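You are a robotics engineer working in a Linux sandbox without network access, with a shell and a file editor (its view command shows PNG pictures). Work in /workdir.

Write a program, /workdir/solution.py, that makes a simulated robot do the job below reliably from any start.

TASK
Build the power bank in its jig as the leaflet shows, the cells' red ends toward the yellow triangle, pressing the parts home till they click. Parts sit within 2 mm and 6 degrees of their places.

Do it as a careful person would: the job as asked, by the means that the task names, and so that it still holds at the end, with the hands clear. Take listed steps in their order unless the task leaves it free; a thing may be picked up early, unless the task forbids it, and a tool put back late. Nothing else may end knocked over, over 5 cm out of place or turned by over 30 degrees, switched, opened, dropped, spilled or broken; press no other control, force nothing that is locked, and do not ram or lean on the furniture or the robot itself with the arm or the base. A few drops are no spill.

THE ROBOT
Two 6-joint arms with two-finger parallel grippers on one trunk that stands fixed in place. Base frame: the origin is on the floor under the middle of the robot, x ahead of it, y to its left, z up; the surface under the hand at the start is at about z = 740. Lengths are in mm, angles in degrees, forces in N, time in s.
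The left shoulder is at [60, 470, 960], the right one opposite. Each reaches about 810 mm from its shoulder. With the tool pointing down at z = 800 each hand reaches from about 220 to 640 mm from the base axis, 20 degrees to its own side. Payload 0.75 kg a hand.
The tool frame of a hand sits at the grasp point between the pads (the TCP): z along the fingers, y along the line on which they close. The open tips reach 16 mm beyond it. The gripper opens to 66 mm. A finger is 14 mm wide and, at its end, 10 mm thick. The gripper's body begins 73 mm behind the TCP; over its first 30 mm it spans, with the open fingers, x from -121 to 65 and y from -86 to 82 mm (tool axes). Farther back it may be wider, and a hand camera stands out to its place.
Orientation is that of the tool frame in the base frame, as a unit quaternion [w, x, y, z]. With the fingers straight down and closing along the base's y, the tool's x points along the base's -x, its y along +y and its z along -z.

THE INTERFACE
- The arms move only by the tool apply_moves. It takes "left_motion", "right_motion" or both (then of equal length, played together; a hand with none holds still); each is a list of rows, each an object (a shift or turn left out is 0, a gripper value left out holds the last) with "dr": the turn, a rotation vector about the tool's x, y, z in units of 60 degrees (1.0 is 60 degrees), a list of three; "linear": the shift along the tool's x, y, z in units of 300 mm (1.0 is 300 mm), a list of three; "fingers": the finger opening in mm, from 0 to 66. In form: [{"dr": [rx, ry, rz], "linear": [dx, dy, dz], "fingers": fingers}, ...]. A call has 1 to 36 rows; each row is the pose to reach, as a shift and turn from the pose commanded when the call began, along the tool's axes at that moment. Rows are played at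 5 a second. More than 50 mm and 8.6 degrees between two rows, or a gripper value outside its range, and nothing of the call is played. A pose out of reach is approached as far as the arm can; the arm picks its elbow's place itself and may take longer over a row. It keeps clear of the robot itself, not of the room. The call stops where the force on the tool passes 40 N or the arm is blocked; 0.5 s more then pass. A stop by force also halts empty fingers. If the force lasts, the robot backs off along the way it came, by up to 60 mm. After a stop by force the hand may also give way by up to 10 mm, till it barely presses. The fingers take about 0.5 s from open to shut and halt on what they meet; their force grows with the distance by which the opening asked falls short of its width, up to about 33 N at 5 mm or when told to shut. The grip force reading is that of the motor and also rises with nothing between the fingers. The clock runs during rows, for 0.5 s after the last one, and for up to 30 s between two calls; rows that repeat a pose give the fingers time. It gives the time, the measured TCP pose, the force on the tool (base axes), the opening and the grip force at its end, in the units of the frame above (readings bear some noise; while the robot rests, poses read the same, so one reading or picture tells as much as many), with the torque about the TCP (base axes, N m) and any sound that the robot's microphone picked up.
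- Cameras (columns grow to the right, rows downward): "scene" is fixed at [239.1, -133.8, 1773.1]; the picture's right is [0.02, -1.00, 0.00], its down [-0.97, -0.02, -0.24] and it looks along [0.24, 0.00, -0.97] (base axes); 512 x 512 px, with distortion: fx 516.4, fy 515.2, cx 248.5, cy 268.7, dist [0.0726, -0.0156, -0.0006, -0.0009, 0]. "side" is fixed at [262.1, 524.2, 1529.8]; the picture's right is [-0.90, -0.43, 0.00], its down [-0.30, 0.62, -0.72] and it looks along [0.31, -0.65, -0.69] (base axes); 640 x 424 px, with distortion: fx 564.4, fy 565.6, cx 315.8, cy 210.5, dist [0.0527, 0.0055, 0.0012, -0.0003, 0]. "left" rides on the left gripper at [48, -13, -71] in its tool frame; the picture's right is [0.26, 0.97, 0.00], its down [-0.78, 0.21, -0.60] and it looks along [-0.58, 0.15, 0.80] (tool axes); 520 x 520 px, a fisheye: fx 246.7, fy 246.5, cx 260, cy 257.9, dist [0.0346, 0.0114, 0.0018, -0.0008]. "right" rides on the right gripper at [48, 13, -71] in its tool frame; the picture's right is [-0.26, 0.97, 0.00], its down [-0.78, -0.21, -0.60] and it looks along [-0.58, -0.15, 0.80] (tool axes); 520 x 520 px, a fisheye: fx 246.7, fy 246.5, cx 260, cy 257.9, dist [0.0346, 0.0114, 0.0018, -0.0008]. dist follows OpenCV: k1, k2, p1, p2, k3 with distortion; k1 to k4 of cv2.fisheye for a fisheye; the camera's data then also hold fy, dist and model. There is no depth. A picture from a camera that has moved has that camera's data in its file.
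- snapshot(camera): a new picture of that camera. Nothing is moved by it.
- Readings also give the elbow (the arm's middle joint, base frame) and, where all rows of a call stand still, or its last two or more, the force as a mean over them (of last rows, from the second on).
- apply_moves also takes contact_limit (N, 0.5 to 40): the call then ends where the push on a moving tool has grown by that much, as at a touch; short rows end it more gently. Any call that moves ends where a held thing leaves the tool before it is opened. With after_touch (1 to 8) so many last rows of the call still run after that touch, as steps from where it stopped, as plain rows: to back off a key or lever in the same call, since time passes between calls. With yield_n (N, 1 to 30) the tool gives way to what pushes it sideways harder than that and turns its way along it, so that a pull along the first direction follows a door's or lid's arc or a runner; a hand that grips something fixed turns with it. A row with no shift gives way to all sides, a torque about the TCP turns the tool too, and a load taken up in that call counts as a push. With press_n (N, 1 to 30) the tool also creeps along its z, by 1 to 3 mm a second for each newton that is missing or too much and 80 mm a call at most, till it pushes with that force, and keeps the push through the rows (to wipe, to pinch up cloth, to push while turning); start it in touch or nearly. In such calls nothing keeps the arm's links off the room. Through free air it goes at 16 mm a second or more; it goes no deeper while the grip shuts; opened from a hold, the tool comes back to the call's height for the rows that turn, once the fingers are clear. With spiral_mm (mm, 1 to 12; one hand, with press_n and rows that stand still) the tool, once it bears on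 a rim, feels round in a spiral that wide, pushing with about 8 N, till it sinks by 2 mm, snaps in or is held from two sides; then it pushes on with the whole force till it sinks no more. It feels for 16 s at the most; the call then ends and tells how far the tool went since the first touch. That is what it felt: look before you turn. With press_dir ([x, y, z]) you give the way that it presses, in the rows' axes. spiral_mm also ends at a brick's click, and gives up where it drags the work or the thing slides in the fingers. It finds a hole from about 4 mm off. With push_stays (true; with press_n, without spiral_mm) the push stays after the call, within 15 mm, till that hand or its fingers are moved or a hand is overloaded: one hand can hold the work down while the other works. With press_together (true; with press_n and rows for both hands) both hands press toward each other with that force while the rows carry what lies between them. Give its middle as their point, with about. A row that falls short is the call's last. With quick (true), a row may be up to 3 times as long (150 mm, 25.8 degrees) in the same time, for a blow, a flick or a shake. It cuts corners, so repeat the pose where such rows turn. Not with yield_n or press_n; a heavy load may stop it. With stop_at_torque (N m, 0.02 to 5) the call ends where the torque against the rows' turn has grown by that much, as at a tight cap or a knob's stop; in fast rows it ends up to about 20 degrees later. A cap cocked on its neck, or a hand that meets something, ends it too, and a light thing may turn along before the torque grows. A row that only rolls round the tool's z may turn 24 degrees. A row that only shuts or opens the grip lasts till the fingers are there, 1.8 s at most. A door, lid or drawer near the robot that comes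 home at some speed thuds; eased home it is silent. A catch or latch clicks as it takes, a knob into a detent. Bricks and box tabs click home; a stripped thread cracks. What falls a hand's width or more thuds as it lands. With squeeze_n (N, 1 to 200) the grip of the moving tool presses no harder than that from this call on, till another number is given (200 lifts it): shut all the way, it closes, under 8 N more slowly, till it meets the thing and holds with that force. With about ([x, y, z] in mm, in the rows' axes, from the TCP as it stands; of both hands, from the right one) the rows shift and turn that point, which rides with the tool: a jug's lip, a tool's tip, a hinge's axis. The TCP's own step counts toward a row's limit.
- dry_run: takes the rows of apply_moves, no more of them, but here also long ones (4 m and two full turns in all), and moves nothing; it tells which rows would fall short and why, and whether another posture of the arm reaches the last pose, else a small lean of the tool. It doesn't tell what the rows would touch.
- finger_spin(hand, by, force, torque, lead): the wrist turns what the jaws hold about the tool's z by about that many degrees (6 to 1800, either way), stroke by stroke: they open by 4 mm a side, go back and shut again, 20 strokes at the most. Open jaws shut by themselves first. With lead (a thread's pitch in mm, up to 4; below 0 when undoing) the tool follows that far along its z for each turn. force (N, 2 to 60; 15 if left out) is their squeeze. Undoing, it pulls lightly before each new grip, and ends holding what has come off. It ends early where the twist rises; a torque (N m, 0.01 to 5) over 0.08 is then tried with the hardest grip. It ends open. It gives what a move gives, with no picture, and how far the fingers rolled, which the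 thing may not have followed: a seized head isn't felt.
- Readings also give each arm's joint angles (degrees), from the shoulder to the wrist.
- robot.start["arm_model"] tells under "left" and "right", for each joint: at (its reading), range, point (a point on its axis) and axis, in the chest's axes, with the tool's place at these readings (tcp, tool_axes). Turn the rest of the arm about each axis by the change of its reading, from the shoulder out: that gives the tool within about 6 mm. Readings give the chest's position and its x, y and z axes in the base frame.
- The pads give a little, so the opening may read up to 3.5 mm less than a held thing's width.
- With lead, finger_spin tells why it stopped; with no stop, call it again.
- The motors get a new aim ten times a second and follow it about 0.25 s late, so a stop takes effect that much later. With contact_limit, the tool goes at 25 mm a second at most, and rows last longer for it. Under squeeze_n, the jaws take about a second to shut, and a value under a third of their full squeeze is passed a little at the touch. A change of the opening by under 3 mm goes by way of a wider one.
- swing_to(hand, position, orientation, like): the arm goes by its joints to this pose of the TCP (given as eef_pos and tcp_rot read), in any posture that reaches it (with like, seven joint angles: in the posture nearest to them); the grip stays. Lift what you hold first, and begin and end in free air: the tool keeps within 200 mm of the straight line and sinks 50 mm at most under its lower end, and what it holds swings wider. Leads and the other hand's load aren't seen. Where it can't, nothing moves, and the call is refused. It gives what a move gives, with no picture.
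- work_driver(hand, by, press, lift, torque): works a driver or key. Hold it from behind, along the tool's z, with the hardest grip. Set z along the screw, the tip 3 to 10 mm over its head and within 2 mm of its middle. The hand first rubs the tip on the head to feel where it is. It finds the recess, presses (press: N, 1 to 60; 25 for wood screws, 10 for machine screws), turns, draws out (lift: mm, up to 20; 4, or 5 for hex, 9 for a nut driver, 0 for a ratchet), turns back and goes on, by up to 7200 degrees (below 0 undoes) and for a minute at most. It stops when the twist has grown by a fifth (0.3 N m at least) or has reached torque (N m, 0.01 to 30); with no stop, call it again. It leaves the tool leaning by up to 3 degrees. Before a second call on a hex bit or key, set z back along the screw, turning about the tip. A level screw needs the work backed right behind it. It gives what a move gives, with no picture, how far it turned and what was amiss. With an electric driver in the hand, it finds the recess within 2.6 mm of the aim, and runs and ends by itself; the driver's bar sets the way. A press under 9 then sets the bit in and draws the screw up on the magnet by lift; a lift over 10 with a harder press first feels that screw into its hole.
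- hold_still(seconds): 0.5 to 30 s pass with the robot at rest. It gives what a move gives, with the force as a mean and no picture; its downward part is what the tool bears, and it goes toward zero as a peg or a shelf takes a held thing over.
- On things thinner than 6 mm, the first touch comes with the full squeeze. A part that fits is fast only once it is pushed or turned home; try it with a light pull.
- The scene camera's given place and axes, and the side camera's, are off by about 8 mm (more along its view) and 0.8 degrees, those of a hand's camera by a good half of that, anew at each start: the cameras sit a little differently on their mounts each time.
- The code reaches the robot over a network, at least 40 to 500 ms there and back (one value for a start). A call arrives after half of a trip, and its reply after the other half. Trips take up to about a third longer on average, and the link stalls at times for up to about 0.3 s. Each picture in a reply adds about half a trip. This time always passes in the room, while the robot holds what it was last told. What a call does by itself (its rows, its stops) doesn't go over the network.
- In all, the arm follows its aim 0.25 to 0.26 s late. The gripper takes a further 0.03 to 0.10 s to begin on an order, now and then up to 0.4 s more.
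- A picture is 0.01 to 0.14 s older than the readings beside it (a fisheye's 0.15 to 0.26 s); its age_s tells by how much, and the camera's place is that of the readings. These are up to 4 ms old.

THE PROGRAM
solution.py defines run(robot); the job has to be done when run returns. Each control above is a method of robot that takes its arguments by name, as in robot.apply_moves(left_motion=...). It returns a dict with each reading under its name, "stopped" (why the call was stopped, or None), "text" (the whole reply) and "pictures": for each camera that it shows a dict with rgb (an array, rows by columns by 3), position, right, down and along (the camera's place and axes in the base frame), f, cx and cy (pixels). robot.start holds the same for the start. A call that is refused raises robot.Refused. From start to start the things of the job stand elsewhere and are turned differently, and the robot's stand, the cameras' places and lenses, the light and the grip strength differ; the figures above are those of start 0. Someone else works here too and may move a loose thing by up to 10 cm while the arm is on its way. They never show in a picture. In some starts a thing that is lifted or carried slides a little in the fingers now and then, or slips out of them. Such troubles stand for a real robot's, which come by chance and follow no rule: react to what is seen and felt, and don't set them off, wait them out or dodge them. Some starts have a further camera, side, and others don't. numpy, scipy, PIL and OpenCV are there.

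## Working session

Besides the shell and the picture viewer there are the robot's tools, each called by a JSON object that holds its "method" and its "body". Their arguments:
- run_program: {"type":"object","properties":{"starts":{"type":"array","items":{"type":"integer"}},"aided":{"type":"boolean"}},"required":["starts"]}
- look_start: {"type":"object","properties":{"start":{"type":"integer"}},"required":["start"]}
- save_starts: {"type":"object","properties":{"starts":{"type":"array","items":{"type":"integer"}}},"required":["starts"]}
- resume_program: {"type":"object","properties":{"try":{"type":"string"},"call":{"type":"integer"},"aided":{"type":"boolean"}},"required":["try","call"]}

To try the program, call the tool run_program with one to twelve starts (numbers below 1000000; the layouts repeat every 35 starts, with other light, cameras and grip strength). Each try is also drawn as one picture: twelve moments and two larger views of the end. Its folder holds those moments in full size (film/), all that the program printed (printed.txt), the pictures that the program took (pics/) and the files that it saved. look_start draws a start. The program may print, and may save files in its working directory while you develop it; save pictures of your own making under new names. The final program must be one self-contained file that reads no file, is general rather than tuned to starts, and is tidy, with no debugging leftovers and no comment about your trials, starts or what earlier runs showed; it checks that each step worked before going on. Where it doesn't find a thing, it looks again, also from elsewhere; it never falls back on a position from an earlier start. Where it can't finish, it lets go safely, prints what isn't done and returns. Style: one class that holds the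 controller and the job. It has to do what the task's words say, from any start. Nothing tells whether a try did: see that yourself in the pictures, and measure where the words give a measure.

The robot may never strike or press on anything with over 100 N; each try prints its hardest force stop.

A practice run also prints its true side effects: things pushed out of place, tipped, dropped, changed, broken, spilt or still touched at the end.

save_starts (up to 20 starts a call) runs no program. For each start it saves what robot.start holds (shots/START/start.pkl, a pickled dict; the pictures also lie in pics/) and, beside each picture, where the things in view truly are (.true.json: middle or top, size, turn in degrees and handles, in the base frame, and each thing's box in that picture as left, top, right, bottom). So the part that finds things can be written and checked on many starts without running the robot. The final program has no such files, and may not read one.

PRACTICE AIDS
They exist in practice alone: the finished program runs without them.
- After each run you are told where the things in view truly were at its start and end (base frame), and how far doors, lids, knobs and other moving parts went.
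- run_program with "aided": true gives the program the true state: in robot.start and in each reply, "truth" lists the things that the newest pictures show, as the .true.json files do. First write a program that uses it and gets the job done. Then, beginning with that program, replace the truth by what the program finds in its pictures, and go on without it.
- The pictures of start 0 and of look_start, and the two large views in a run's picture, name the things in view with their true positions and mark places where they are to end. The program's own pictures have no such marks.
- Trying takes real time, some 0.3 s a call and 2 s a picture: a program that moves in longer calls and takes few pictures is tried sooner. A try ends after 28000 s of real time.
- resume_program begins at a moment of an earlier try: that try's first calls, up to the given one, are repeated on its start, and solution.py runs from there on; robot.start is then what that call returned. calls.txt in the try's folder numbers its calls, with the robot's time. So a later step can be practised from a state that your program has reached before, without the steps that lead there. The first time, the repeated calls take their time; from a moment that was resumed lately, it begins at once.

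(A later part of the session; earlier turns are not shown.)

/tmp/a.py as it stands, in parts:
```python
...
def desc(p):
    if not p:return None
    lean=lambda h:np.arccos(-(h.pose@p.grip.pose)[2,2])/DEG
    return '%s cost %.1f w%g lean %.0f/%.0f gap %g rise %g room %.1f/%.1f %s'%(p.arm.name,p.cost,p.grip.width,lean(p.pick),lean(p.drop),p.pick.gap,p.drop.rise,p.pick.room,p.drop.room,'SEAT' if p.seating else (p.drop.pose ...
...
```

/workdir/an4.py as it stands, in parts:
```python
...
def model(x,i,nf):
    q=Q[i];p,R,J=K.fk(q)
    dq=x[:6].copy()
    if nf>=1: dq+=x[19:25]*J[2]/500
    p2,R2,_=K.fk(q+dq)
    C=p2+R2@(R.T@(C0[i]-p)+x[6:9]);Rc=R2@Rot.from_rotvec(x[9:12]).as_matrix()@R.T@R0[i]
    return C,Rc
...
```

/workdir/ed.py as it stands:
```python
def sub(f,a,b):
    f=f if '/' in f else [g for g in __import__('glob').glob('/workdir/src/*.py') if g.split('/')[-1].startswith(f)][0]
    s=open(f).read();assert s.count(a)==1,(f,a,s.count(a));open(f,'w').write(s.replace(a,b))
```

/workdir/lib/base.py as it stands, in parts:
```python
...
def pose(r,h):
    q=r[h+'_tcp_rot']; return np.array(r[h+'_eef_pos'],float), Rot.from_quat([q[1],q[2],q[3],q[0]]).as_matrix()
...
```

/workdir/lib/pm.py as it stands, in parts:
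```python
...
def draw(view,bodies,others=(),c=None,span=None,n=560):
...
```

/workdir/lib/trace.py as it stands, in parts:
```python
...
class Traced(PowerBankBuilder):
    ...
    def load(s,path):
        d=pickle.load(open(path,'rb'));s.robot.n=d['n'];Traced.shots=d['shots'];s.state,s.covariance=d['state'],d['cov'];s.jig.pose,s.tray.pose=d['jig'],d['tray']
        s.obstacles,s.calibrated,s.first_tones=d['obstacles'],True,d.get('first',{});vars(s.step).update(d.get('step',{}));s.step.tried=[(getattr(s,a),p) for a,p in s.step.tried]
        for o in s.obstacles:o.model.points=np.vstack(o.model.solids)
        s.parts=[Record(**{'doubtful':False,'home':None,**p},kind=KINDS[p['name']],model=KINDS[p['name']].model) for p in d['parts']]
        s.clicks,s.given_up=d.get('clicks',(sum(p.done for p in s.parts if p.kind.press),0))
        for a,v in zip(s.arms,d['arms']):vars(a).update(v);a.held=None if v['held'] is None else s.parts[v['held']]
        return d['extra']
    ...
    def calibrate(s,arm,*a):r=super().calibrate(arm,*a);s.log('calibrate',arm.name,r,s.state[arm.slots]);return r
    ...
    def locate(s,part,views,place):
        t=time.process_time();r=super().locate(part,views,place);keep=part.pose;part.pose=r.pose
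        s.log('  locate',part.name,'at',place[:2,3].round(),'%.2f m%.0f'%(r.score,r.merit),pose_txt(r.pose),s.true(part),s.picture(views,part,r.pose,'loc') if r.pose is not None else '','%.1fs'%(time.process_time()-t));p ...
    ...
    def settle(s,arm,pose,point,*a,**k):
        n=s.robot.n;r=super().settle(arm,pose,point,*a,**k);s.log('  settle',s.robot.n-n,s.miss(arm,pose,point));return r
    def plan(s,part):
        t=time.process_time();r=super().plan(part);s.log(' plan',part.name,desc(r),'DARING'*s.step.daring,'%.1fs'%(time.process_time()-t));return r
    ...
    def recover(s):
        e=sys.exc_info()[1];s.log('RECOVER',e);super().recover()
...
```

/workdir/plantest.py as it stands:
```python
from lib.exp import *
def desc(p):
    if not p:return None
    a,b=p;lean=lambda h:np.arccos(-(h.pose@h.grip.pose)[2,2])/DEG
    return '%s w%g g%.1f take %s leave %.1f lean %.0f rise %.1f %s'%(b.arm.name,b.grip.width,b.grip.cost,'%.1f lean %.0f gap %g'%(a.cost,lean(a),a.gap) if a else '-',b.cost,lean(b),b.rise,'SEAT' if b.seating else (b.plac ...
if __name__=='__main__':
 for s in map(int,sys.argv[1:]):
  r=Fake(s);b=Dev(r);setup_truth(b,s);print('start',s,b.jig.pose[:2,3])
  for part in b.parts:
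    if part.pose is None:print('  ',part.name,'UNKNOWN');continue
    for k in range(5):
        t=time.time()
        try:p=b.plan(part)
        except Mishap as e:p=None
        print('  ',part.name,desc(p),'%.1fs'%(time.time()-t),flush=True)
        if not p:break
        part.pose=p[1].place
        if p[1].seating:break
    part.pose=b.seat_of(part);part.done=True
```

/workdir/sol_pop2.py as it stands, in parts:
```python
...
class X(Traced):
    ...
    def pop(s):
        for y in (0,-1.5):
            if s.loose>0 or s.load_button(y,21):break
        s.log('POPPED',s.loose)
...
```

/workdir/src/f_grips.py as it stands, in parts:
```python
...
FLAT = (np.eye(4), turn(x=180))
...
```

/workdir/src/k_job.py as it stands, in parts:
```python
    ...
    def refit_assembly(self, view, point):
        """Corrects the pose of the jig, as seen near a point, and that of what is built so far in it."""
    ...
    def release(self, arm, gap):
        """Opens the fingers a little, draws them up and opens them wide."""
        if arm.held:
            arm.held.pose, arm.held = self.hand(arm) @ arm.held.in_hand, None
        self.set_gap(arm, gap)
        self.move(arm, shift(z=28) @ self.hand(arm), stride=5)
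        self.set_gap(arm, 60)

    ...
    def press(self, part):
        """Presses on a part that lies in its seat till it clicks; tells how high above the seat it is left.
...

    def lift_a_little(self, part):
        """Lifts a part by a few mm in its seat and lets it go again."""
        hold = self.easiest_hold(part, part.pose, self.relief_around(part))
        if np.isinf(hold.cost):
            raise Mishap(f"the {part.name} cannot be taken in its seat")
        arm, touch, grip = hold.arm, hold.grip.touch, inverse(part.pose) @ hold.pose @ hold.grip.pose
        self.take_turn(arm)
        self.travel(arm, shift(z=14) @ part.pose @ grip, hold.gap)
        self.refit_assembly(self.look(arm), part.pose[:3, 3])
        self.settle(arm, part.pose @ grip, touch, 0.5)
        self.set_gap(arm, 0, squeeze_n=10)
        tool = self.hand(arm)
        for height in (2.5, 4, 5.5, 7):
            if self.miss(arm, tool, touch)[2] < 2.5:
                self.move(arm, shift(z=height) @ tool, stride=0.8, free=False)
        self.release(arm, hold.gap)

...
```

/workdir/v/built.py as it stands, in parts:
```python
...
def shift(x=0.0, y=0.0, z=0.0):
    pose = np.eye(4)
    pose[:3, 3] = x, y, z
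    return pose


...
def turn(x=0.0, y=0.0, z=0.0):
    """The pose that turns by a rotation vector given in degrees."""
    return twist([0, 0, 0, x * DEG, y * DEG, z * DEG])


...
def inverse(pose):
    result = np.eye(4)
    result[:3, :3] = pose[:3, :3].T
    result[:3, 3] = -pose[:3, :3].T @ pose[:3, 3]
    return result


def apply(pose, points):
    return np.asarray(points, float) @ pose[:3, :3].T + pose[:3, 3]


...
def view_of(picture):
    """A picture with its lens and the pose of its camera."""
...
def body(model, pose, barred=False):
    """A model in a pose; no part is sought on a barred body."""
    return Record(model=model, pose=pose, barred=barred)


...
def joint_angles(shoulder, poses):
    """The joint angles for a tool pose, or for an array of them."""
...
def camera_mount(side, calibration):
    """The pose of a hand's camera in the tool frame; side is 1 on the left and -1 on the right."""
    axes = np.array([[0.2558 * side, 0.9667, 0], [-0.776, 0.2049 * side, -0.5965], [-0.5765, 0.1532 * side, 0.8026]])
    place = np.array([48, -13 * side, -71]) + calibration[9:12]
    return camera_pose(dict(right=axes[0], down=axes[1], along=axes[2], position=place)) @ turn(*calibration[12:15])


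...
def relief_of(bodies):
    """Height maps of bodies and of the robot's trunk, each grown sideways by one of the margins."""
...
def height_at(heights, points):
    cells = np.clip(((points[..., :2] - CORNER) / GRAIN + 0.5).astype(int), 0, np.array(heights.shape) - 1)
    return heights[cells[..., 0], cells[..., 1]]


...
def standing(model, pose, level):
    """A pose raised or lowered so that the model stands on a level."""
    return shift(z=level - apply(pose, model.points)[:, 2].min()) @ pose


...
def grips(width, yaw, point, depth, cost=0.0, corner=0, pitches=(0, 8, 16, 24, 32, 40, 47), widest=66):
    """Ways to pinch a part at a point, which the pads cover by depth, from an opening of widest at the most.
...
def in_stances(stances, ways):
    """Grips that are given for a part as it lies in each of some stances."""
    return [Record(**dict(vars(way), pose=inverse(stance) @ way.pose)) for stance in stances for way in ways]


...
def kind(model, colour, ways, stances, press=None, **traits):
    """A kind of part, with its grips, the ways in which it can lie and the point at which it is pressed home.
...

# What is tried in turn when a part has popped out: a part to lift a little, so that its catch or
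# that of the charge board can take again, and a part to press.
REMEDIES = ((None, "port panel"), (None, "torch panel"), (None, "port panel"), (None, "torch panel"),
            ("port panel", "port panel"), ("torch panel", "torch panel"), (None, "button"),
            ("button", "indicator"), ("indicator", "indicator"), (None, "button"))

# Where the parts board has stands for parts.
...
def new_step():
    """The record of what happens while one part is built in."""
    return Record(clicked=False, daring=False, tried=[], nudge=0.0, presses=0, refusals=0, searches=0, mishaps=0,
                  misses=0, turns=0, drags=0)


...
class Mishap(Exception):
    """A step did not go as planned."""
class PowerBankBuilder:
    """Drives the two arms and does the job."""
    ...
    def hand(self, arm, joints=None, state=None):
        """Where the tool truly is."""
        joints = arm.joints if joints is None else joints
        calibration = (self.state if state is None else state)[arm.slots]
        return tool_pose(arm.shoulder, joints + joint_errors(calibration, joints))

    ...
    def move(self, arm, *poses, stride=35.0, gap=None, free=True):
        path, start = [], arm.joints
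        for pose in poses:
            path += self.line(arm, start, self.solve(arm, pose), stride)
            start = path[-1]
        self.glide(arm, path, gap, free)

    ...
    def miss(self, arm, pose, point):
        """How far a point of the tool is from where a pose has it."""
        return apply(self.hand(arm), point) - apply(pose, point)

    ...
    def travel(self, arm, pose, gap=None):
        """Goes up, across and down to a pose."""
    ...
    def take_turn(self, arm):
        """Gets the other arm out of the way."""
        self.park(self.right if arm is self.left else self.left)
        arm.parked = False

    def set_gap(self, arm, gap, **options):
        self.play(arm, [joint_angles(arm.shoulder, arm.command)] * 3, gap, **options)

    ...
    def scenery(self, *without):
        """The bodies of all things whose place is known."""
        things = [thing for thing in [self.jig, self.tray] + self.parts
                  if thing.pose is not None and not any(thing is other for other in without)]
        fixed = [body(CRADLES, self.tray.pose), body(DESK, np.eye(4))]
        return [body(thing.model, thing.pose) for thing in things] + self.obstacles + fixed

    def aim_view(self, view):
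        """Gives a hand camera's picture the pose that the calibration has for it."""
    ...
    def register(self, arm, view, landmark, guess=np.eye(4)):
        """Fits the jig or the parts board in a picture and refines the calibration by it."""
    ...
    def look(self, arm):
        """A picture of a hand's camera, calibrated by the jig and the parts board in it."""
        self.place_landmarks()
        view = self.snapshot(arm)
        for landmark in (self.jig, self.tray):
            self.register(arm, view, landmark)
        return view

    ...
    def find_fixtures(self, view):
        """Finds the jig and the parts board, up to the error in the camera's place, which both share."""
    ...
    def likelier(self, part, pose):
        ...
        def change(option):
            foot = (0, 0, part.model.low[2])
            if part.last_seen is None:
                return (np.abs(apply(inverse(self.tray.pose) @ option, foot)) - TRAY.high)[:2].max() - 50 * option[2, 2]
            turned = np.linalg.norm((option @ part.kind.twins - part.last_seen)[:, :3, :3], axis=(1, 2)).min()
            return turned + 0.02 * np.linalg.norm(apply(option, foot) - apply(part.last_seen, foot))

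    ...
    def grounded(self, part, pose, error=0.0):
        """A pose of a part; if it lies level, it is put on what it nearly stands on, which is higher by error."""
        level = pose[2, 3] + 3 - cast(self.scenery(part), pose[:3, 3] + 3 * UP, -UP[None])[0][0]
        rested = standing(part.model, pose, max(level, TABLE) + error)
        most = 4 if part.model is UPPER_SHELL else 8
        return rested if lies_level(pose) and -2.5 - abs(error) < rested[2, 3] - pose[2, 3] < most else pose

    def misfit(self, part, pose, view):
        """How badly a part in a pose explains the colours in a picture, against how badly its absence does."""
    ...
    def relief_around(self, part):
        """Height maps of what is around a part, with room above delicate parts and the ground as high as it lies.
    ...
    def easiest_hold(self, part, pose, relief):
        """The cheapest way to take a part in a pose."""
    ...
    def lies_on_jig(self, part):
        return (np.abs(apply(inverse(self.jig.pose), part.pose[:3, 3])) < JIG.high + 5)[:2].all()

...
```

```bash
cd /workdir; ./py - <<'EOF'
from ed import sub
sub('f_','''# What is tried in turn when a part has popped out: a part to lift a little, so that its catch or
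# that of the charge board can take again, and a part to press.
REMEDIES = ((None, "port panel"), (None, "torch panel"), (None, "port panel"), (None, "torch panel"),
            ("port panel", "port panel"), ("torch panel", "torch panel"), (None, "button"),
            ("button", "indicator"), ("indicator", "indicator"), (None, "button"))
''','''# What is tried in turn when a part has popped out: a part to press, and whether to work it loose first.
# The catch of the charge board takes only under a finger or a loose part, so the button goes on
# while the board can still be reached.
REMEDIES = ([("port panel", False), ("torch panel", False)] * 2 + [("port panel", True), ("torch panel", True)]
            + [("charge board", False), ("indicator", False), ("button", False)] + [("charge board", False)] * 2
            + [("button", True), ("button", False)] * 3)
''')
s=open('src/k_job.py').read()
i=s.index('    def lift_a_little')
s=s[:i]+'''    def work_loose(self, part):
        """Takes a part in its seat and lets it go again: a panel is lifted by a few mm, the button rocked."""
        hold, rocked = self.easiest_hold(part, part.pose, self.relief_around(part)), part.model is BUTTON
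        if np.isinf(hold.cost):
            raise Mishap(f"the {part.name} cannot be taken in its seat")
        arm, touch, grip = hold.arm, hold.grip.touch, inverse(part.pose) @ hold.pose @ hold.grip.pose
        self.take_turn(arm)
        self.travel(arm, shift(z=14) @ part.pose @ grip, hold.gap)
        self.refit_assembly(self.look(arm), part.pose[:3, 3])
        self.settle(arm, shift(z=-rocked) @ part.pose @ grip, touch, 0.5)
        self.set_gap(arm, 0, squeeze_n=30 if rocked else 10)
        tool, clicks, foot = self.hand(arm), self.clicks, part.pose @ shift(z=part.model.low[2])
        for height, tilt in ((2.5, 10), (4, 13), (5.5, 16), (7, 19)):
            if rocked and self.clicks == clicks:
                self.move(arm, foot @ turn(x=-tilt) @ inverse(foot) @ tool, tool, stride=0.8, free=False)
            elif not rocked and self.miss(arm, tool, touch)[2] < 2.5:
                self.move(arm, shift(z=height) @ tool, stride=0.8, free=False)
        self.release(arm, hold.gap)

    def mend(self):
        """Makes the parts that have popped out click in again, as far as the fingers can reach them."""
        step, built = self.step, {part.name: part for part in self.parts if part.done}
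        if any(part.model is INDICATOR and part.pose is not None and self.lies_on_jig(part) for part in self.parts):
            built.pop("charge board", None)
        for name, loosen in [("upper shell", False)] if "upper shell" in built else REMEDIES:
            if self.loose > 0 and name in built:
                self.step = new_step()
                try:
                    if loosen:
                        self.work_loose(built[name])
                    if self.loose > 0:
                        self.press(built[name])
                except Mishap:
                    self.recover()
        self.step = step
        self.given_up = max(self.given_up + self.loose, 0)
'''
open('src/k_job.py','w').write(s)
sub('i_','''            return turned + 0.02 * np.linalg.norm(apply(option, foot) - apply(part.last_seen, foot))''',
'''            return turned + 0.02 * np.linalg.norm(apply(option, foot) - apply(part.last_seen, foot)) - option[2, 2] / 3''')
EOF
sed -i 's/def lift_a_little(s,part):s.log(. lift.,part.name);super().lift_a_little(part)/def work_loose(s,part):s.log(" loosen",part.name);super().work_loose(part)/' lib/trace.py; grep -n "work_loose" lib/trace.py; cat > t90.py <<'EOF'
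# offline replay of start 90's pictures around the window
from lib.dev import *
import json
d='runs/042_start90/pics/'
def pic(n):
    f=glob.glob(d+'%03d_*.json'%n)[0];j=json.load(open(f));j['rgb']=cv2.imread(f[:-4]+'png')[...,::-1];return j,f.split('_')[-1][:-5]
class R:
    Refused=Exception;start=pickle.load(open('shots/20/start.pkl','rb'))
b=PowerBankBuilder(R)
def hv(n,gap=66):
    p,c=pic(n);arm=getattr(b,c);v=view_of(p);tool=v.pose@inverse(camera_mount(arm.side,np.zeros(15)))
    rows,columns=np.indices(v.usable.shape);v.usable[(np.hypot(columns-v.centre[0],rows-v.centre[1])>285)|(rows>450)]=0
    v.arm,v.joints,v.gap=arm,joint_angles(arm.shoulder,tool),gap;b.aim_view(v);return v
v=view_of(pic(9)[0]);b.find_fixtures(v)
b.calibrate(b.left,[hv(n,(66,24)[i%2]) for i,n in enumerate((13,16,18,24,28,30))],(b.jig,b.tray))
b.calibrate(b.right,[hv(n,(66,24)[i%2]) for i,n in enumerate((37,40,44,50,54,56))],(b.tray,b.jig))
for p in b.parts[:-1]:p.done=True;p.pose=b.jig.pose@shift(z=BED)@p.seat
W=b.parts[-1];W.last_seen=W.pose;W.pose=None
def views(ns):
    vs=[]
    for n in ns:
        v=hv(n)
        for l in (b.jig,b.tray):b.register(v.arm,v,l)
        vs.append(v)
    for v in vs:b.aim_view(v)
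    return vs
if __name__=='__main__':
  ims=[]
  for st in (FLAT,FLAT+ON_SIDE):
    W.kind.stances=st
    for ns in ((806,809),(836,839),(855,858),(917,920)):
        vs=views(ns);f=b.locate(W,vs,W.last_seen)
        print(len(st),ns,'%.2f m%.0f'%(f.score,f.merit),f.pose[:3,3],f.pose[2,:3],[round(b.misfit(W,f.pose,v),2) for v in vs])
        ims+=[draw(v,[body(W.model,f.pose)],b.scenery(W),n=200) for v in vs]
        if len(st)>2:
            W.pose=b.grounded(W,f.pose);from plantest import desc;t=time.time();print('  ',desc(b.plan(W)),time.time()-t);W.pose=None
  cv2.imwrite('v/b.png',np.vstack([np.hstack(ims[:8]),np.hstack(ims[8:])]))
EOF
time ./py t90.py
```

```text
87:    def work_loose(s,part):s.log(" loosen",part.name);super().work_loose(part)
2 (806, 809) 0.41 m19 [478.4  -60.52 754.82] [ 0. -0.  1.] [np.float32(0.39), np.float32(0.34)]
2 (836, 839) 0.31 m1 [477.65 -59.68 754.18] [0. 0. 1.] [np.float32(0.4), np.float32(0.46)]
2 (855, 858) 0.42 m23 [478.48 -59.28 754.06] [0. 0. 1.] [np.float32(0.56), np.float32(0.29)]
2 (917, 920) 0.22 m-9 [475.97 -57.76 754.79] [-0. -0.  1.] [np.float32(1.96), np.float32(1.37)]
4 (806, 809) 0.74 m60 [478.9  -60.12 762.26] [1. 0. 0.] [np.float32(0.2), np.float32(0.21)]
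   None 1.1845424175262451
4 (836, 839) 0.66 m44 [479.09 -59.74 761.81] [1. 0. 0.] [np.float32(0.24), np.float32(0.23)]
   None 1.1715307235717773
4 (855, 858) 0.73 m52 [477.7  -59.77 761.94] [-1.  0.  0.] [np.float32(0.27), np.float32(0.18)]
   None 0.12147927284240723
4 (917, 920) 0.66 m47 [478.96 -60.03 761.56] [ 1.  0. -0.] [np.float32(0.59), np.float32(0.35)]
   None 1.0994203090667725
real	0m53.844s
user	0m58.336s
sys	0m0.804s
```

View /workdir/v/b.png

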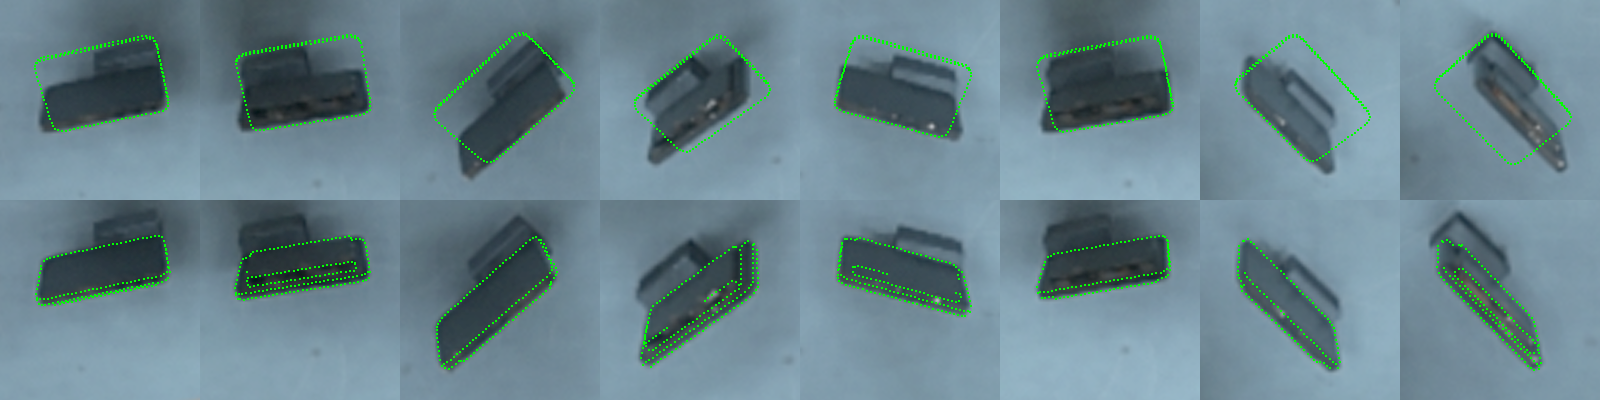

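```bash
cd /workdir; ./py - <<'EOF'
from ed import sub
sub('f_','''WINDOW_GRIPS = grips(17, 90, (0, 0, 0.9), 1.3, 0, 1) + grips(25, 0, (0, 0, 0.9), 1.3, 0, 1)
''','''WINDOW_GRIPS = (grips(17, 90, (0, 0, 0.9), 1.3, 0, 1) + grips(25, 0, (0, 0, 0.9), 1.3, 0, 1)
                + in_stances(ON_SIDE, grips(3, 90, (0, 0, 6), 2.2, 3, 0, (0, 16, 32), 12))
                + in_stances(FLAT[1:], grips(25, 0, (0, 0, -0.5), 0.9, 3, 1, (40, 45, 50))))
''')
sub('f_','''WINDOW_GRIPS, FLAT, (0, 0, 1.5), alike=turn(z=180))}''','''WINDOW_GRIPS, FLAT + ON_SIDE, (0, 0, 1.5), alike=turn(z=180), tilt=55)}''')
EOF
cat > t90b.py <<'EOF'
from t90 import *
from plantest import desc
def show(tag,pose):
    W.pose=pose;t=time.time();r=None
    for b.step.daring in (False,True):
        r=b.plan(W)
        if r:break
    print(tag,desc(r),'rel-tilt %.0f'%(np.arccos(np.clip(r[1].pose[2,2],-1,1))/DEG) if r else '','%.1fs'%(time.time()-t))
home=W.last_seen
show('stand',home)
for ns in ((806,809),(855,858)):
    W.pose=None;f=b.locate(W,views(ns),W.last_seen);show('edge',b.grounded(W,f.pose))
for x,y in ((420,-80),(330,-60),(560,-100),(450,130),(420,-220)):
  for yaw in (0,70):
    lv=745.5 if (abs(x-375)<150 and abs(y+20)<140) else TABLE
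    lv=height_at(relief_of(b.scenery(W))[0],np.array([x,y,0.]))
    for nm,st in (('flat',FLAT[0]),('upside',FLAT[1]),('edge',ON_SIDE[0])):
        show('%d %d %d %s'%(x,y,yaw,nm),standing(W.model,shift(x,y)@turn(z=yaw)@st,lv))
W.pose=None;f=b.locate(W,views((789,791)),W.last_seen);print('before',f.score,f.merit,f.pose[:3,3],f.pose[2,:3])
EOF
time ./py t90b.py | sed 's/array//' | cut -c1-190; for f in runs/03[89]*/log.txt runs/04[01]*/log.txt; do awk -v f=$f '/STEP/{t=$2} / DONE /{if($2-t>450)print f,$4,$2-t}' $f; done
```

```text
stand right w17 g0.0 take 0.4 lean 8 gap 33 leave 0.4 lean 8 rise 0.0 (([314., -30., 746.]), 0, 'up1.0') rel-tilt 0 0.6s
edge right w25 g0.0 take 12.8 lean 43 gap 41 leave 6.4 lean 8 rise 0.0 (([324., -44., 746.]), 30, 'up1.0') rel-tilt 55 1.3s
edge right w3 g3.0 take 1.8 lean 16 gap 12 leave 18.6 lean 38 rise 0.0 (([396.,  52., 746.]), -30, 'up1.0') rel-tilt 55 1.5s
420 -80 0 flat right w25 g0.0 take 0.0 lean 0 gap 41 leave 0.0 lean 0 rise 0.0 (([324., -44., 746.]), 30, 'up1.0') rel-tilt 0 0.5s
420 -80 0 upside None  0.2s
420 -80 0 edge right w3 g3.0 take 0.0 lean 0 gap 12 leave 14.5 lean 35 rise 0.0 (([316., -30., 746.]), 150, 'up1.0') rel-tilt 55 1.3s
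420 -80 70 flat right w17 g0.0 take 0.0 lean 0 gap 33 leave 0.0 lean 0 rise 0.0 (([316., -30., 746.]), 0, 'up1.0') rel-tilt 0 0.4s
420 -80 70 upside None  0.2s
420 -80 70 edge right w3 g3.0 take 0.0 lean 0 gap 12 leave 14.5 lean 35 rise 0.0 (([316., -30., 746.]), 150, 'up1.0') rel-tilt 55 1.3s
330 -60 0 flat right w25 g0.0 take 0.0 lean 0 gap 41 leave 0.0 lean 0 rise 0.0 (([324., -44., 746.]), 30, 'up1.0') rel-tilt 0 0.5s
330 -60 0 upside None  0.3s
330 -60 0 edge right w3 g3.0 take 0.0 lean 0 gap 12 leave 14.5 lean 35 rise 0.0 (([316., -30., 746.]), 180, 'up1.0') rel-tilt 55 1.3s
330 -60 70 flat left w17 g0.0 take 0.4 lean 8 gap 33 leave 0.9 lean 8 rise 0.0 SEAT rel-tilt 0 0.1s
330 -60 70 upside None  0.2s
330 -60 70 edge right w3 g3.0 take 0.0 lean 0 gap 12 leave 14.5 lean 35 rise 0.0 (([316., -30., 746.]), 150, 'up1.0') rel-tilt 55 1.3s
560 -100 0 flat right w25 g0.0 take 1.8 lean 16 gap 41 leave 1.8 lean 16 rise 0.0 (([324., -44., 746.]), -60, 'up1.0') rel-tilt 0 0.5s
560 -100 0 upside None  0.2s
560 -100 0 edge right w3 g3.0 take 7.1 lean 32 gap 12 leave 7.1 lean 32 rise 0.0 (([316., -30., 754.]), 0, 'up0.0') rel-tilt 90 1.8s
560 -100 70 flat right w25 g0.0 take 2.5 lean 16 gap 34 leave 1.8 lean 16 rise 0.0 (([324., -44., 746.]), -60, 'up1.0') rel-tilt 0 0.5s
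560 -100 70 upside None  0.2s
560 -100 70 edge right w3 g3.0 take 7.1 lean 32 gap 12 leave 7.1 lean 32 rise 0.0 (([316., -30., 754.]), 30, 'up0.0') rel-tilt 90 1.8s
450 130 0 flat left w17 g0.0 take 1.4 lean 8 gap 33 leave 0.9 lean 8 rise 0.0 SEAT rel-tilt 0 0.1s
450 130 0 upside None  0.2s
450 130 0 edge left w3 g3.0 take 0.0 lean 0 gap 12 leave 14.5 lean 35 rise 0.0 (([324., -44., 746.]), -90, 'up1.0') rel-tilt 55 1.2s
450 130 70 flat None  0.3s
450 130 70 upside None  0.2s
450 130 70 edge left w3 g3.0 take 0.0 lean 0 gap 12 leave 14.5 lean 35 rise 0.0 (([396.,  52., 746.]), -30, 'up1.0') rel-tilt 55 1.2s
420 -220 0 flat right w17 g0.0 take 0.0 lean 0 gap 33 leave 0.0 lean 0 rise 0.0 (([316., -30., 746.]), 0, 'up1.0') rel-tilt 0 0.4s
420 -220 0 upside None  0.2s
420 -220 0 edge right w3 g3.0 take 0.0 lean 0 gap 12 leave 14.5 lean 35 rise 0.0 (([316., -30., 746.]), 150, 'up1.0') rel-tilt 55 1.3s
420 -220 70 flat right w17 g0.0 take 0.0 lean 0 gap 33 leave 0.0 lean 0 rise 0.0 (([316., -30., 746.]), 0, 'up1.0') rel-tilt 0 0.4s
420 -220 70 upside None  0.2s
420 -220 70 edge right w3 g3.0 take 0.0 lean 0 gap 12 leave 14.5 lean 35 rise 0.0 (([316., -30., 746.]), 150, 'up1.0') rel-tilt 55 1.3s
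before 0.8946047373298139 105.23854999098278 [478.71 -54.19 754.65] [0. 0. 1.]
runs/038_start11/log.txt upper 597
runs/038_start6/log.txt upper 470
runs/038_start8/log.txt port 1138
runs/039_start33/log.txt cell 1684
runs/041_start19/log.txt button 1748
runs/041_start31/log.txt button 483
runs/041_start31/log.txt port 719
runs/041_start5/log.txt window 2760
real	0m54.355s
user	0m55.612s
sys	0m0.924s
```

```bash
cd /workdir && cat build.sh && grep -n "FLAT\[1:\]" src/*.py && grep -n -B12 -A8 "FLAT\[1:\], grips(25" src/f_grips.py; awk 'length > 120 {print FILENAME": "FNR": "length}' src/*.py
```

```text
#!/bin/bash
cd /workdir; cat src/*.py > solution.py
src/f_grips.py:190:                + in_stances(FLAT[1:], grips(25, 0, (0, 0, -0.5), 0.9, 3, 1, (40, 45, 50))))
178-INDICATOR_GRIPS = (grips(20, 0, (0, 0, 2), 2.2, 0, 1) + grips(12, 90, (0, 0, 2), 2.2, 0, 1)
179-                   + tilting_grips(20, 2.6, 1.2, 0)
180-                   + in_stances(ON_SIDE, grips(20, 0, (0, 0, 3), 2.2, 1, 1) + grips(9.6, 90, (0, 0, 3), 2.2, 1, 1)))
181-BUTTON_GRIPS = (grips(9, 0, (0, 0, 5), 2.2, 0, 1) + grips(9, 0, (0, 0, 6), 1.7, 4, 1, (0, 12, 24))
182-                + tilting_grips(9, 4, 2.2, -1)
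183-                + in_stances(ON_SIDE[:1], long_grips(9, (0, 5, -5), 0, 2, 2.2, 1, 1)
184-                             + grips(15, 90, (0, 0, 0.5), 2, 1, 1)))
185-PANEL_GRIPS = ([way for y in (0, 6, -6) for way in grips(6, 90, (0, y, 7), 2.2, abs(y) / 6)]
186-               + grips(38.7, 0, (0, 0, 6), 2.5, 3, 1) + tilting_grips(38.7, 6, 1.2, -1)
187-               + in_stances(ON_SIDE, grips(18.6, 90, (0, 0, 0.8), 2, 1, 1) + grips(38.7, 0, (0, 0, 0), 1.3, 3, 1)))
188-WINDOW_GRIPS = (grips(17, 90, (0, 0, 0.9), 1.3, 0, 1) + grips(25, 0, (0, 0, 0.9), 1.3, 0, 1)
189-                + in_stances(ON_SIDE, grips(3, 90, (0, 0, 6), 2.2, 3, 0, (0, 16, 32), 12))
190:                + in_stances(FLAT[1:], grips(25, 0, (0, 0, -0.5), 0.9, 3, 1, (40, 45, 50))))
191-LOWER_SHELL_GRIPS = (long_grips(47.8, (0, -25, -50), -1, 4, 25) + long_grips(47.8, (0, -25, 25), 2.5, 2, 25, 4)
192-                     + slanting_grips(4.5) + grips(2.9, 0, (-6, 0, 1.5), 3, 8, widest=11))
193-UPPER_SHELL_GRIPS = (long_grips(47.8, (0, -20, -40), 0.5, 3.5, 11) + long_grips(47.8, (0,), 3, 2, 11, 4)
194-                     + slanting_grips(5.4) + long_grips(47.8, (0, 60), 4.9, 1.1, 25, 10)
195-                     + long_grips(47.8, (-66, -78, 76), 2.5, 2, 25, 4))
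196-KINDS = {
197-    "lower shell": kind(LOWER_SHELL, RUST, LOWER_SHELL_GRIPS, FLAT, rim=7.1, rest=0, leeway=(2, 2), squeeze=25),
198-    "cell": kind(CELL, GREEN, CELL_GRIPS, FLAT[:1], (0, 0, 9), rest=7, force=24,
```

```bash
cd /workdir && ./py - <<'EOF'
from ed import sub
sub('f_', """(0, 16, 32), 12))
                + in_stances(FLAT[1:], grips(25, 0, (0, 0, -0.5), 0.9, 3, 1, (40, 45, 50))))""", """(0, 16, 32), 12)))""")
EOF
sed -n 186,215p src/f_grips.py; ./build.sh; ./py -m py_compile solution.py && wc solution.py; grep -n "^class " solution.py; (./py -m pyflakes solution.py 2>&1 | head); diff <(cat sol_full_042.py) solution.py | head -300
```

```text
               + grips(38.7, 0, (0, 0, 6), 2.5, 3, 1) + tilting_grips(38.7, 6, 1.2, -1)
               + in_stances(ON_SIDE, grips(18.6, 90, (0, 0, 0.8), 2, 1, 1) + grips(38.7, 0, (0, 0, 0), 1.3, 3, 1)))
WINDOW_GRIPS = (grips(17, 90, (0, 0, 0.9), 1.3, 0, 1) + grips(25, 0, (0, 0, 0.9), 1.3, 0, 1)
                + in_stances(ON_SIDE, grips(3, 90, (0, 0, 6), 2.2, 3, 0, (0, 16, 32), 12)))
LOWER_SHELL_GRIPS = (long_grips(47.8, (0, -25, -50), -1, 4, 25) + long_grips(47.8, (0, -25, 25), 2.5, 2, 25, 4)
                     + slanting_grips(4.5) + grips(2.9, 0, (-6, 0, 1.5), 3, 8, widest=11))
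UPPER_SHELL_GRIPS = (long_grips(47.8, (0, -20, -40), 0.5, 3.5, 11) + long_grips(47.8, (0,), 3, 2, 11, 4)
                     + slanting_grips(5.4) + long_grips(47.8, (0, 60), 4.9, 1.1, 25, 10)
                     + long_grips(47.8, (-66, -78, 76), 2.5, 2, 25, 4))
KINDS = {
    "lower shell": kind(LOWER_SHELL, RUST, LOWER_SHELL_GRIPS, FLAT, rim=7.1, rest=0, leeway=(2, 2), squeeze=25),
    "cell": kind(CELL, GREEN, CELL_GRIPS, FLAT[:1], (0, 0, 9), rest=7, force=24,
                 twins=np.array([turn(x=roll) for roll in (0, 8, -8, 16, -16, 22, -22, 28, -28, 33, -33)])),
    "charge board": kind(CHARGE_BOARD, NAVY, BOARD_GRIPS, FLAT, (0, 5, -0.6)),
    "indicator": kind(INDICATOR, (135, 138, 140), INDICATOR_GRIPS, FLAT + ON_SIDE, (0, -3.5, 4.3), alike=turn(z=180),
                      force=16, tilt=25, delicate=True),
    "button": kind(BUTTON, BLACK, BUTTON_GRIPS, FLAT + ON_SIDE[:1], (0, 1.5, 7.5), alike=turn(x=180), force=13,
                   tilt=13, delicate=True, twins=np.array([turn(z=yaw) for yaw in range(0, 360, 30)])),
    "torch panel": kind(TORCH_PANEL, WHITE, PANEL_GRIPS, FLAT + ON_SIDE, (0, 0, 9.3), alike=turn(x=180), rim=9.7,
                        rest=2, tilt=9),
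    "port panel": kind(PORT_PANEL, BLACK, PANEL_GRIPS, FLAT + ON_SIDE, (0, 0, 9.3), rim=9.7, rest=2, tilt=9),
    "upper shell": kind(UPPER_SHELL, ORANGE, UPPER_SHELL_GRIPS, FLAT, (0, 0, 5.4), rim=9.4, rest=2, leeway=(2.5, 4.2),
                        squeeze=25),
    "window": kind(WINDOW, BLACK, WINDOW_GRIPS, FLAT + ON_SIDE, (0, 0, 1.5), alike=turn(z=180), tilt=55)}

# The leaflet's steps: each part with the place of its middle above the lower shell's underside.
STEPS = (("lower shell", 0, 0, 6.7), ("cell", -23.1, 11, 11), ("cell", 45.4, 11, 11), ("cell", -23.1, -11, 11),
         ("cell", 45.4, -11, 11), ("charge board", -69.2, 0, 10.2), ("button", -69.2, -12, 16.8),
         ("indicator", -69.2, 6.85, 14.1), ("torch panel", 84.7, 0, 11.3), ("port panel", -84.7, 0, 11.3),
         ("upper shell", 0, 0, 16.6), ("window", -69.2, 6.85, 23.3))
  2411  15910 129980 solution.py
1053:class Mishap(Exception):
1057:class PowerBankBuilder:
python3.13: No module named pyflakes
755c755,756
< WINDOW_GRIPS = grips(17, 90, (0, 0, 0.9), 1.3, 0, 1) + grips(25, 0, (0, 0, 0.9), 1.3, 0, 1)
---
> WINDOW_GRIPS = (grips(17, 90, (0, 0, 0.9), 1.3, 0, 1) + grips(25, 0, (0, 0, 0.9), 1.3, 0, 1)
>                 + in_stances(ON_SIDE, grips(3, 90, (0, 0, 6), 2.2, 3, 0, (0, 16, 32), 12)))
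775c776
<     "window": kind(WINDOW, BLACK, WINDOW_GRIPS, FLAT, (0, 0, 1.5), alike=turn(z=180))}
---
>     "window": kind(WINDOW, BLACK, WINDOW_GRIPS, FLAT + ON_SIDE, (0, 0, 1.5), alike=turn(z=180), tilt=55)}
779,780c780,781
<          ("cell", 45.4, -11, 11), ("charge board", -69.2, 0, 10.2), ("indicator", -69.2, 6.85, 14.1),
<          ("button", -69.2, -12, 16.8), ("torch panel", 84.7, 0, 11.3), ("port panel", -84.7, 0, 11.3),
---
>          ("cell", 45.4, -11, 11), ("charge board", -69.2, 0, 10.2), ("button", -69.2, -12, 16.8),
>          ("indicator", -69.2, 6.85, 14.1), ("torch panel", 84.7, 0, 11.3), ("port panel", -84.7, 0, 11.3),
784,788c785,790
< # What is tried in turn when a part has popped out: a part to lift a little, so that its catch or
< # that of the charge board can take again, and a part to press.
< REMEDIES = ((None, "port panel"), (None, "torch panel"), (None, "port panel"), (None, "torch panel"),
<             ("port panel", "port panel"), ("torch panel", "torch panel"), (None, "button"),
<             ("button", "indicator"), ("indicator", "indicator"), (None, "button"))
---
> # What is tried in turn when a part has popped out: a part to press, and whether to work it loose first.
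> # The catch of the charge board takes only under a finger or a loose part, so the button goes on
> # while the board can still be reached.
> REMEDIES = ([("port panel", False), ("torch panel", False)] * 2 + [("port panel", True), ("torch panel", True)]
>             + [("charge board", False), ("indicator", False), ("button", False)] + [("charge board", False)] * 2
>             + [("button", True), ("button", False)] * 3)
1083,1084c1085,1086
<         A part clicks home with a snap and comes out again with a pop. The upper shell is let go
<         above its catch, so a snap while it is held is that of a part under it.
---
>         A part clicks home with a snap and comes out again with a pop. While the upper shell is held,
>         a snap is its own only if no part under it is loose.
1089c1091
<         self.step.clicked |= "snap" in heard and not covering
---
>         self.step.clicked |= "snap" in heard and not (covering and self.loose >= 0)
1572c1574
<             return turned + 0.02 * np.linalg.norm(apply(option, foot) - apply(part.last_seen, foot))
---
>             return turned + 0.02 * np.linalg.norm(apply(option, foot) - apply(part.last_seen, foot)) - option[2, 2] / 3
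2252,2254c2254,2256
<     def lift_a_little(self, part):
<         """Lifts a part by a few mm in its seat and lets it go again."""
<         hold = self.easiest_hold(part, part.pose, self.relief_around(part))
---
>     def work_loose(self, part):
>         """Takes a part in its seat and lets it go again: a panel is lifted by a few mm, the button rocked."""
>         hold, rocked = self.easiest_hold(part, part.pose, self.relief_around(part)), part.model is BUTTON
2261,2265c2263,2269
<         self.settle(arm, part.pose @ grip, touch, 0.5)
<         self.set_gap(arm, 0, squeeze_n=10)
<         tool = self.hand(arm)
<         for height in (2.5, 4, 5.5, 7):
<             if self.miss(arm, tool, touch)[2] < 2.5:
---
>         self.settle(arm, shift(z=-rocked) @ part.pose @ grip, touch, 0.5)
>         self.set_gap(arm, 0, squeeze_n=30 if rocked else 10)
>         tool, clicks, foot = self.hand(arm), self.clicks, part.pose @ shift(z=part.model.low[2])
>         for height, tilt in ((2.5, 10), (4, 13), (5.5, 16), (7, 19)):
>             if rocked and self.clicks == clicks:
>                 self.move(arm, foot @ turn(x=-tilt) @ inverse(foot) @ tool, tool, stride=0.8, free=False)
>             elif not rocked and self.miss(arm, tool, touch)[2] < 2.5:
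2270c2274
<         """Makes the parts that have popped out click in again; under the upper shell, only that can be pressed."""
---
>         """Makes the parts that have popped out click in again, as far as the fingers can reach them."""
2272,2273c2276,2279
<         for lifted, pressed in [(None, "upper shell")] if "upper shell" in built else REMEDIES:
<             if self.loose > 0 and pressed in built and (lifted is None or lifted in built):
---
>         if any(part.model is INDICATOR and part.pose is not None and self.lies_on_jig(part) for part in self.parts):
>             built.pop("charge board", None)
>         for name, loosen in [("upper shell", False)] if "upper shell" in built else REMEDIES:
>             if self.loose > 0 and name in built:
2276,2279c2282,2285
<                     if lifted:
<                         self.lift_a_little(built[lifted])
<                     if not self.clicked:
<                         self.press(built[pressed])
---
>                     if loosen:
>                         self.work_loose(built[name])
>                     if self.loose > 0:
>                         self.press(built[name])
2283,2284c2289
<         self.given_up += max(self.loose, 0)
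< 
---
>         self.given_up = max(self.given_up + self.loose, 0)
2309,2311c2314,2316
<     def needs_mending(self):
<         """Whether a part has popped out, once the indicator is there to press the charge board by."""
<         return self.loose > 0 and any(part.done and part.model is INDICATOR for part in self.parts)
---
>     def needs_mending(self, part):
>         """Whether a part has popped out; a loose indicator in its seat is pressed first, and the board with it."""
>         return self.loose > 0 and not (part.model is INDICATOR and self.lies_in_seat(part))
2329c2334
<         if self.needs_mending():
---
>         if self.needs_mending(part):
2396,2397c2401
<                 if self.needs_mending():
<                     self.mend()
---
>                 self.mend()
```

```bash
cd /workdir && cp solution.py sol_full_045.py && cp -r src src_old10
```

```text
(no output)
```

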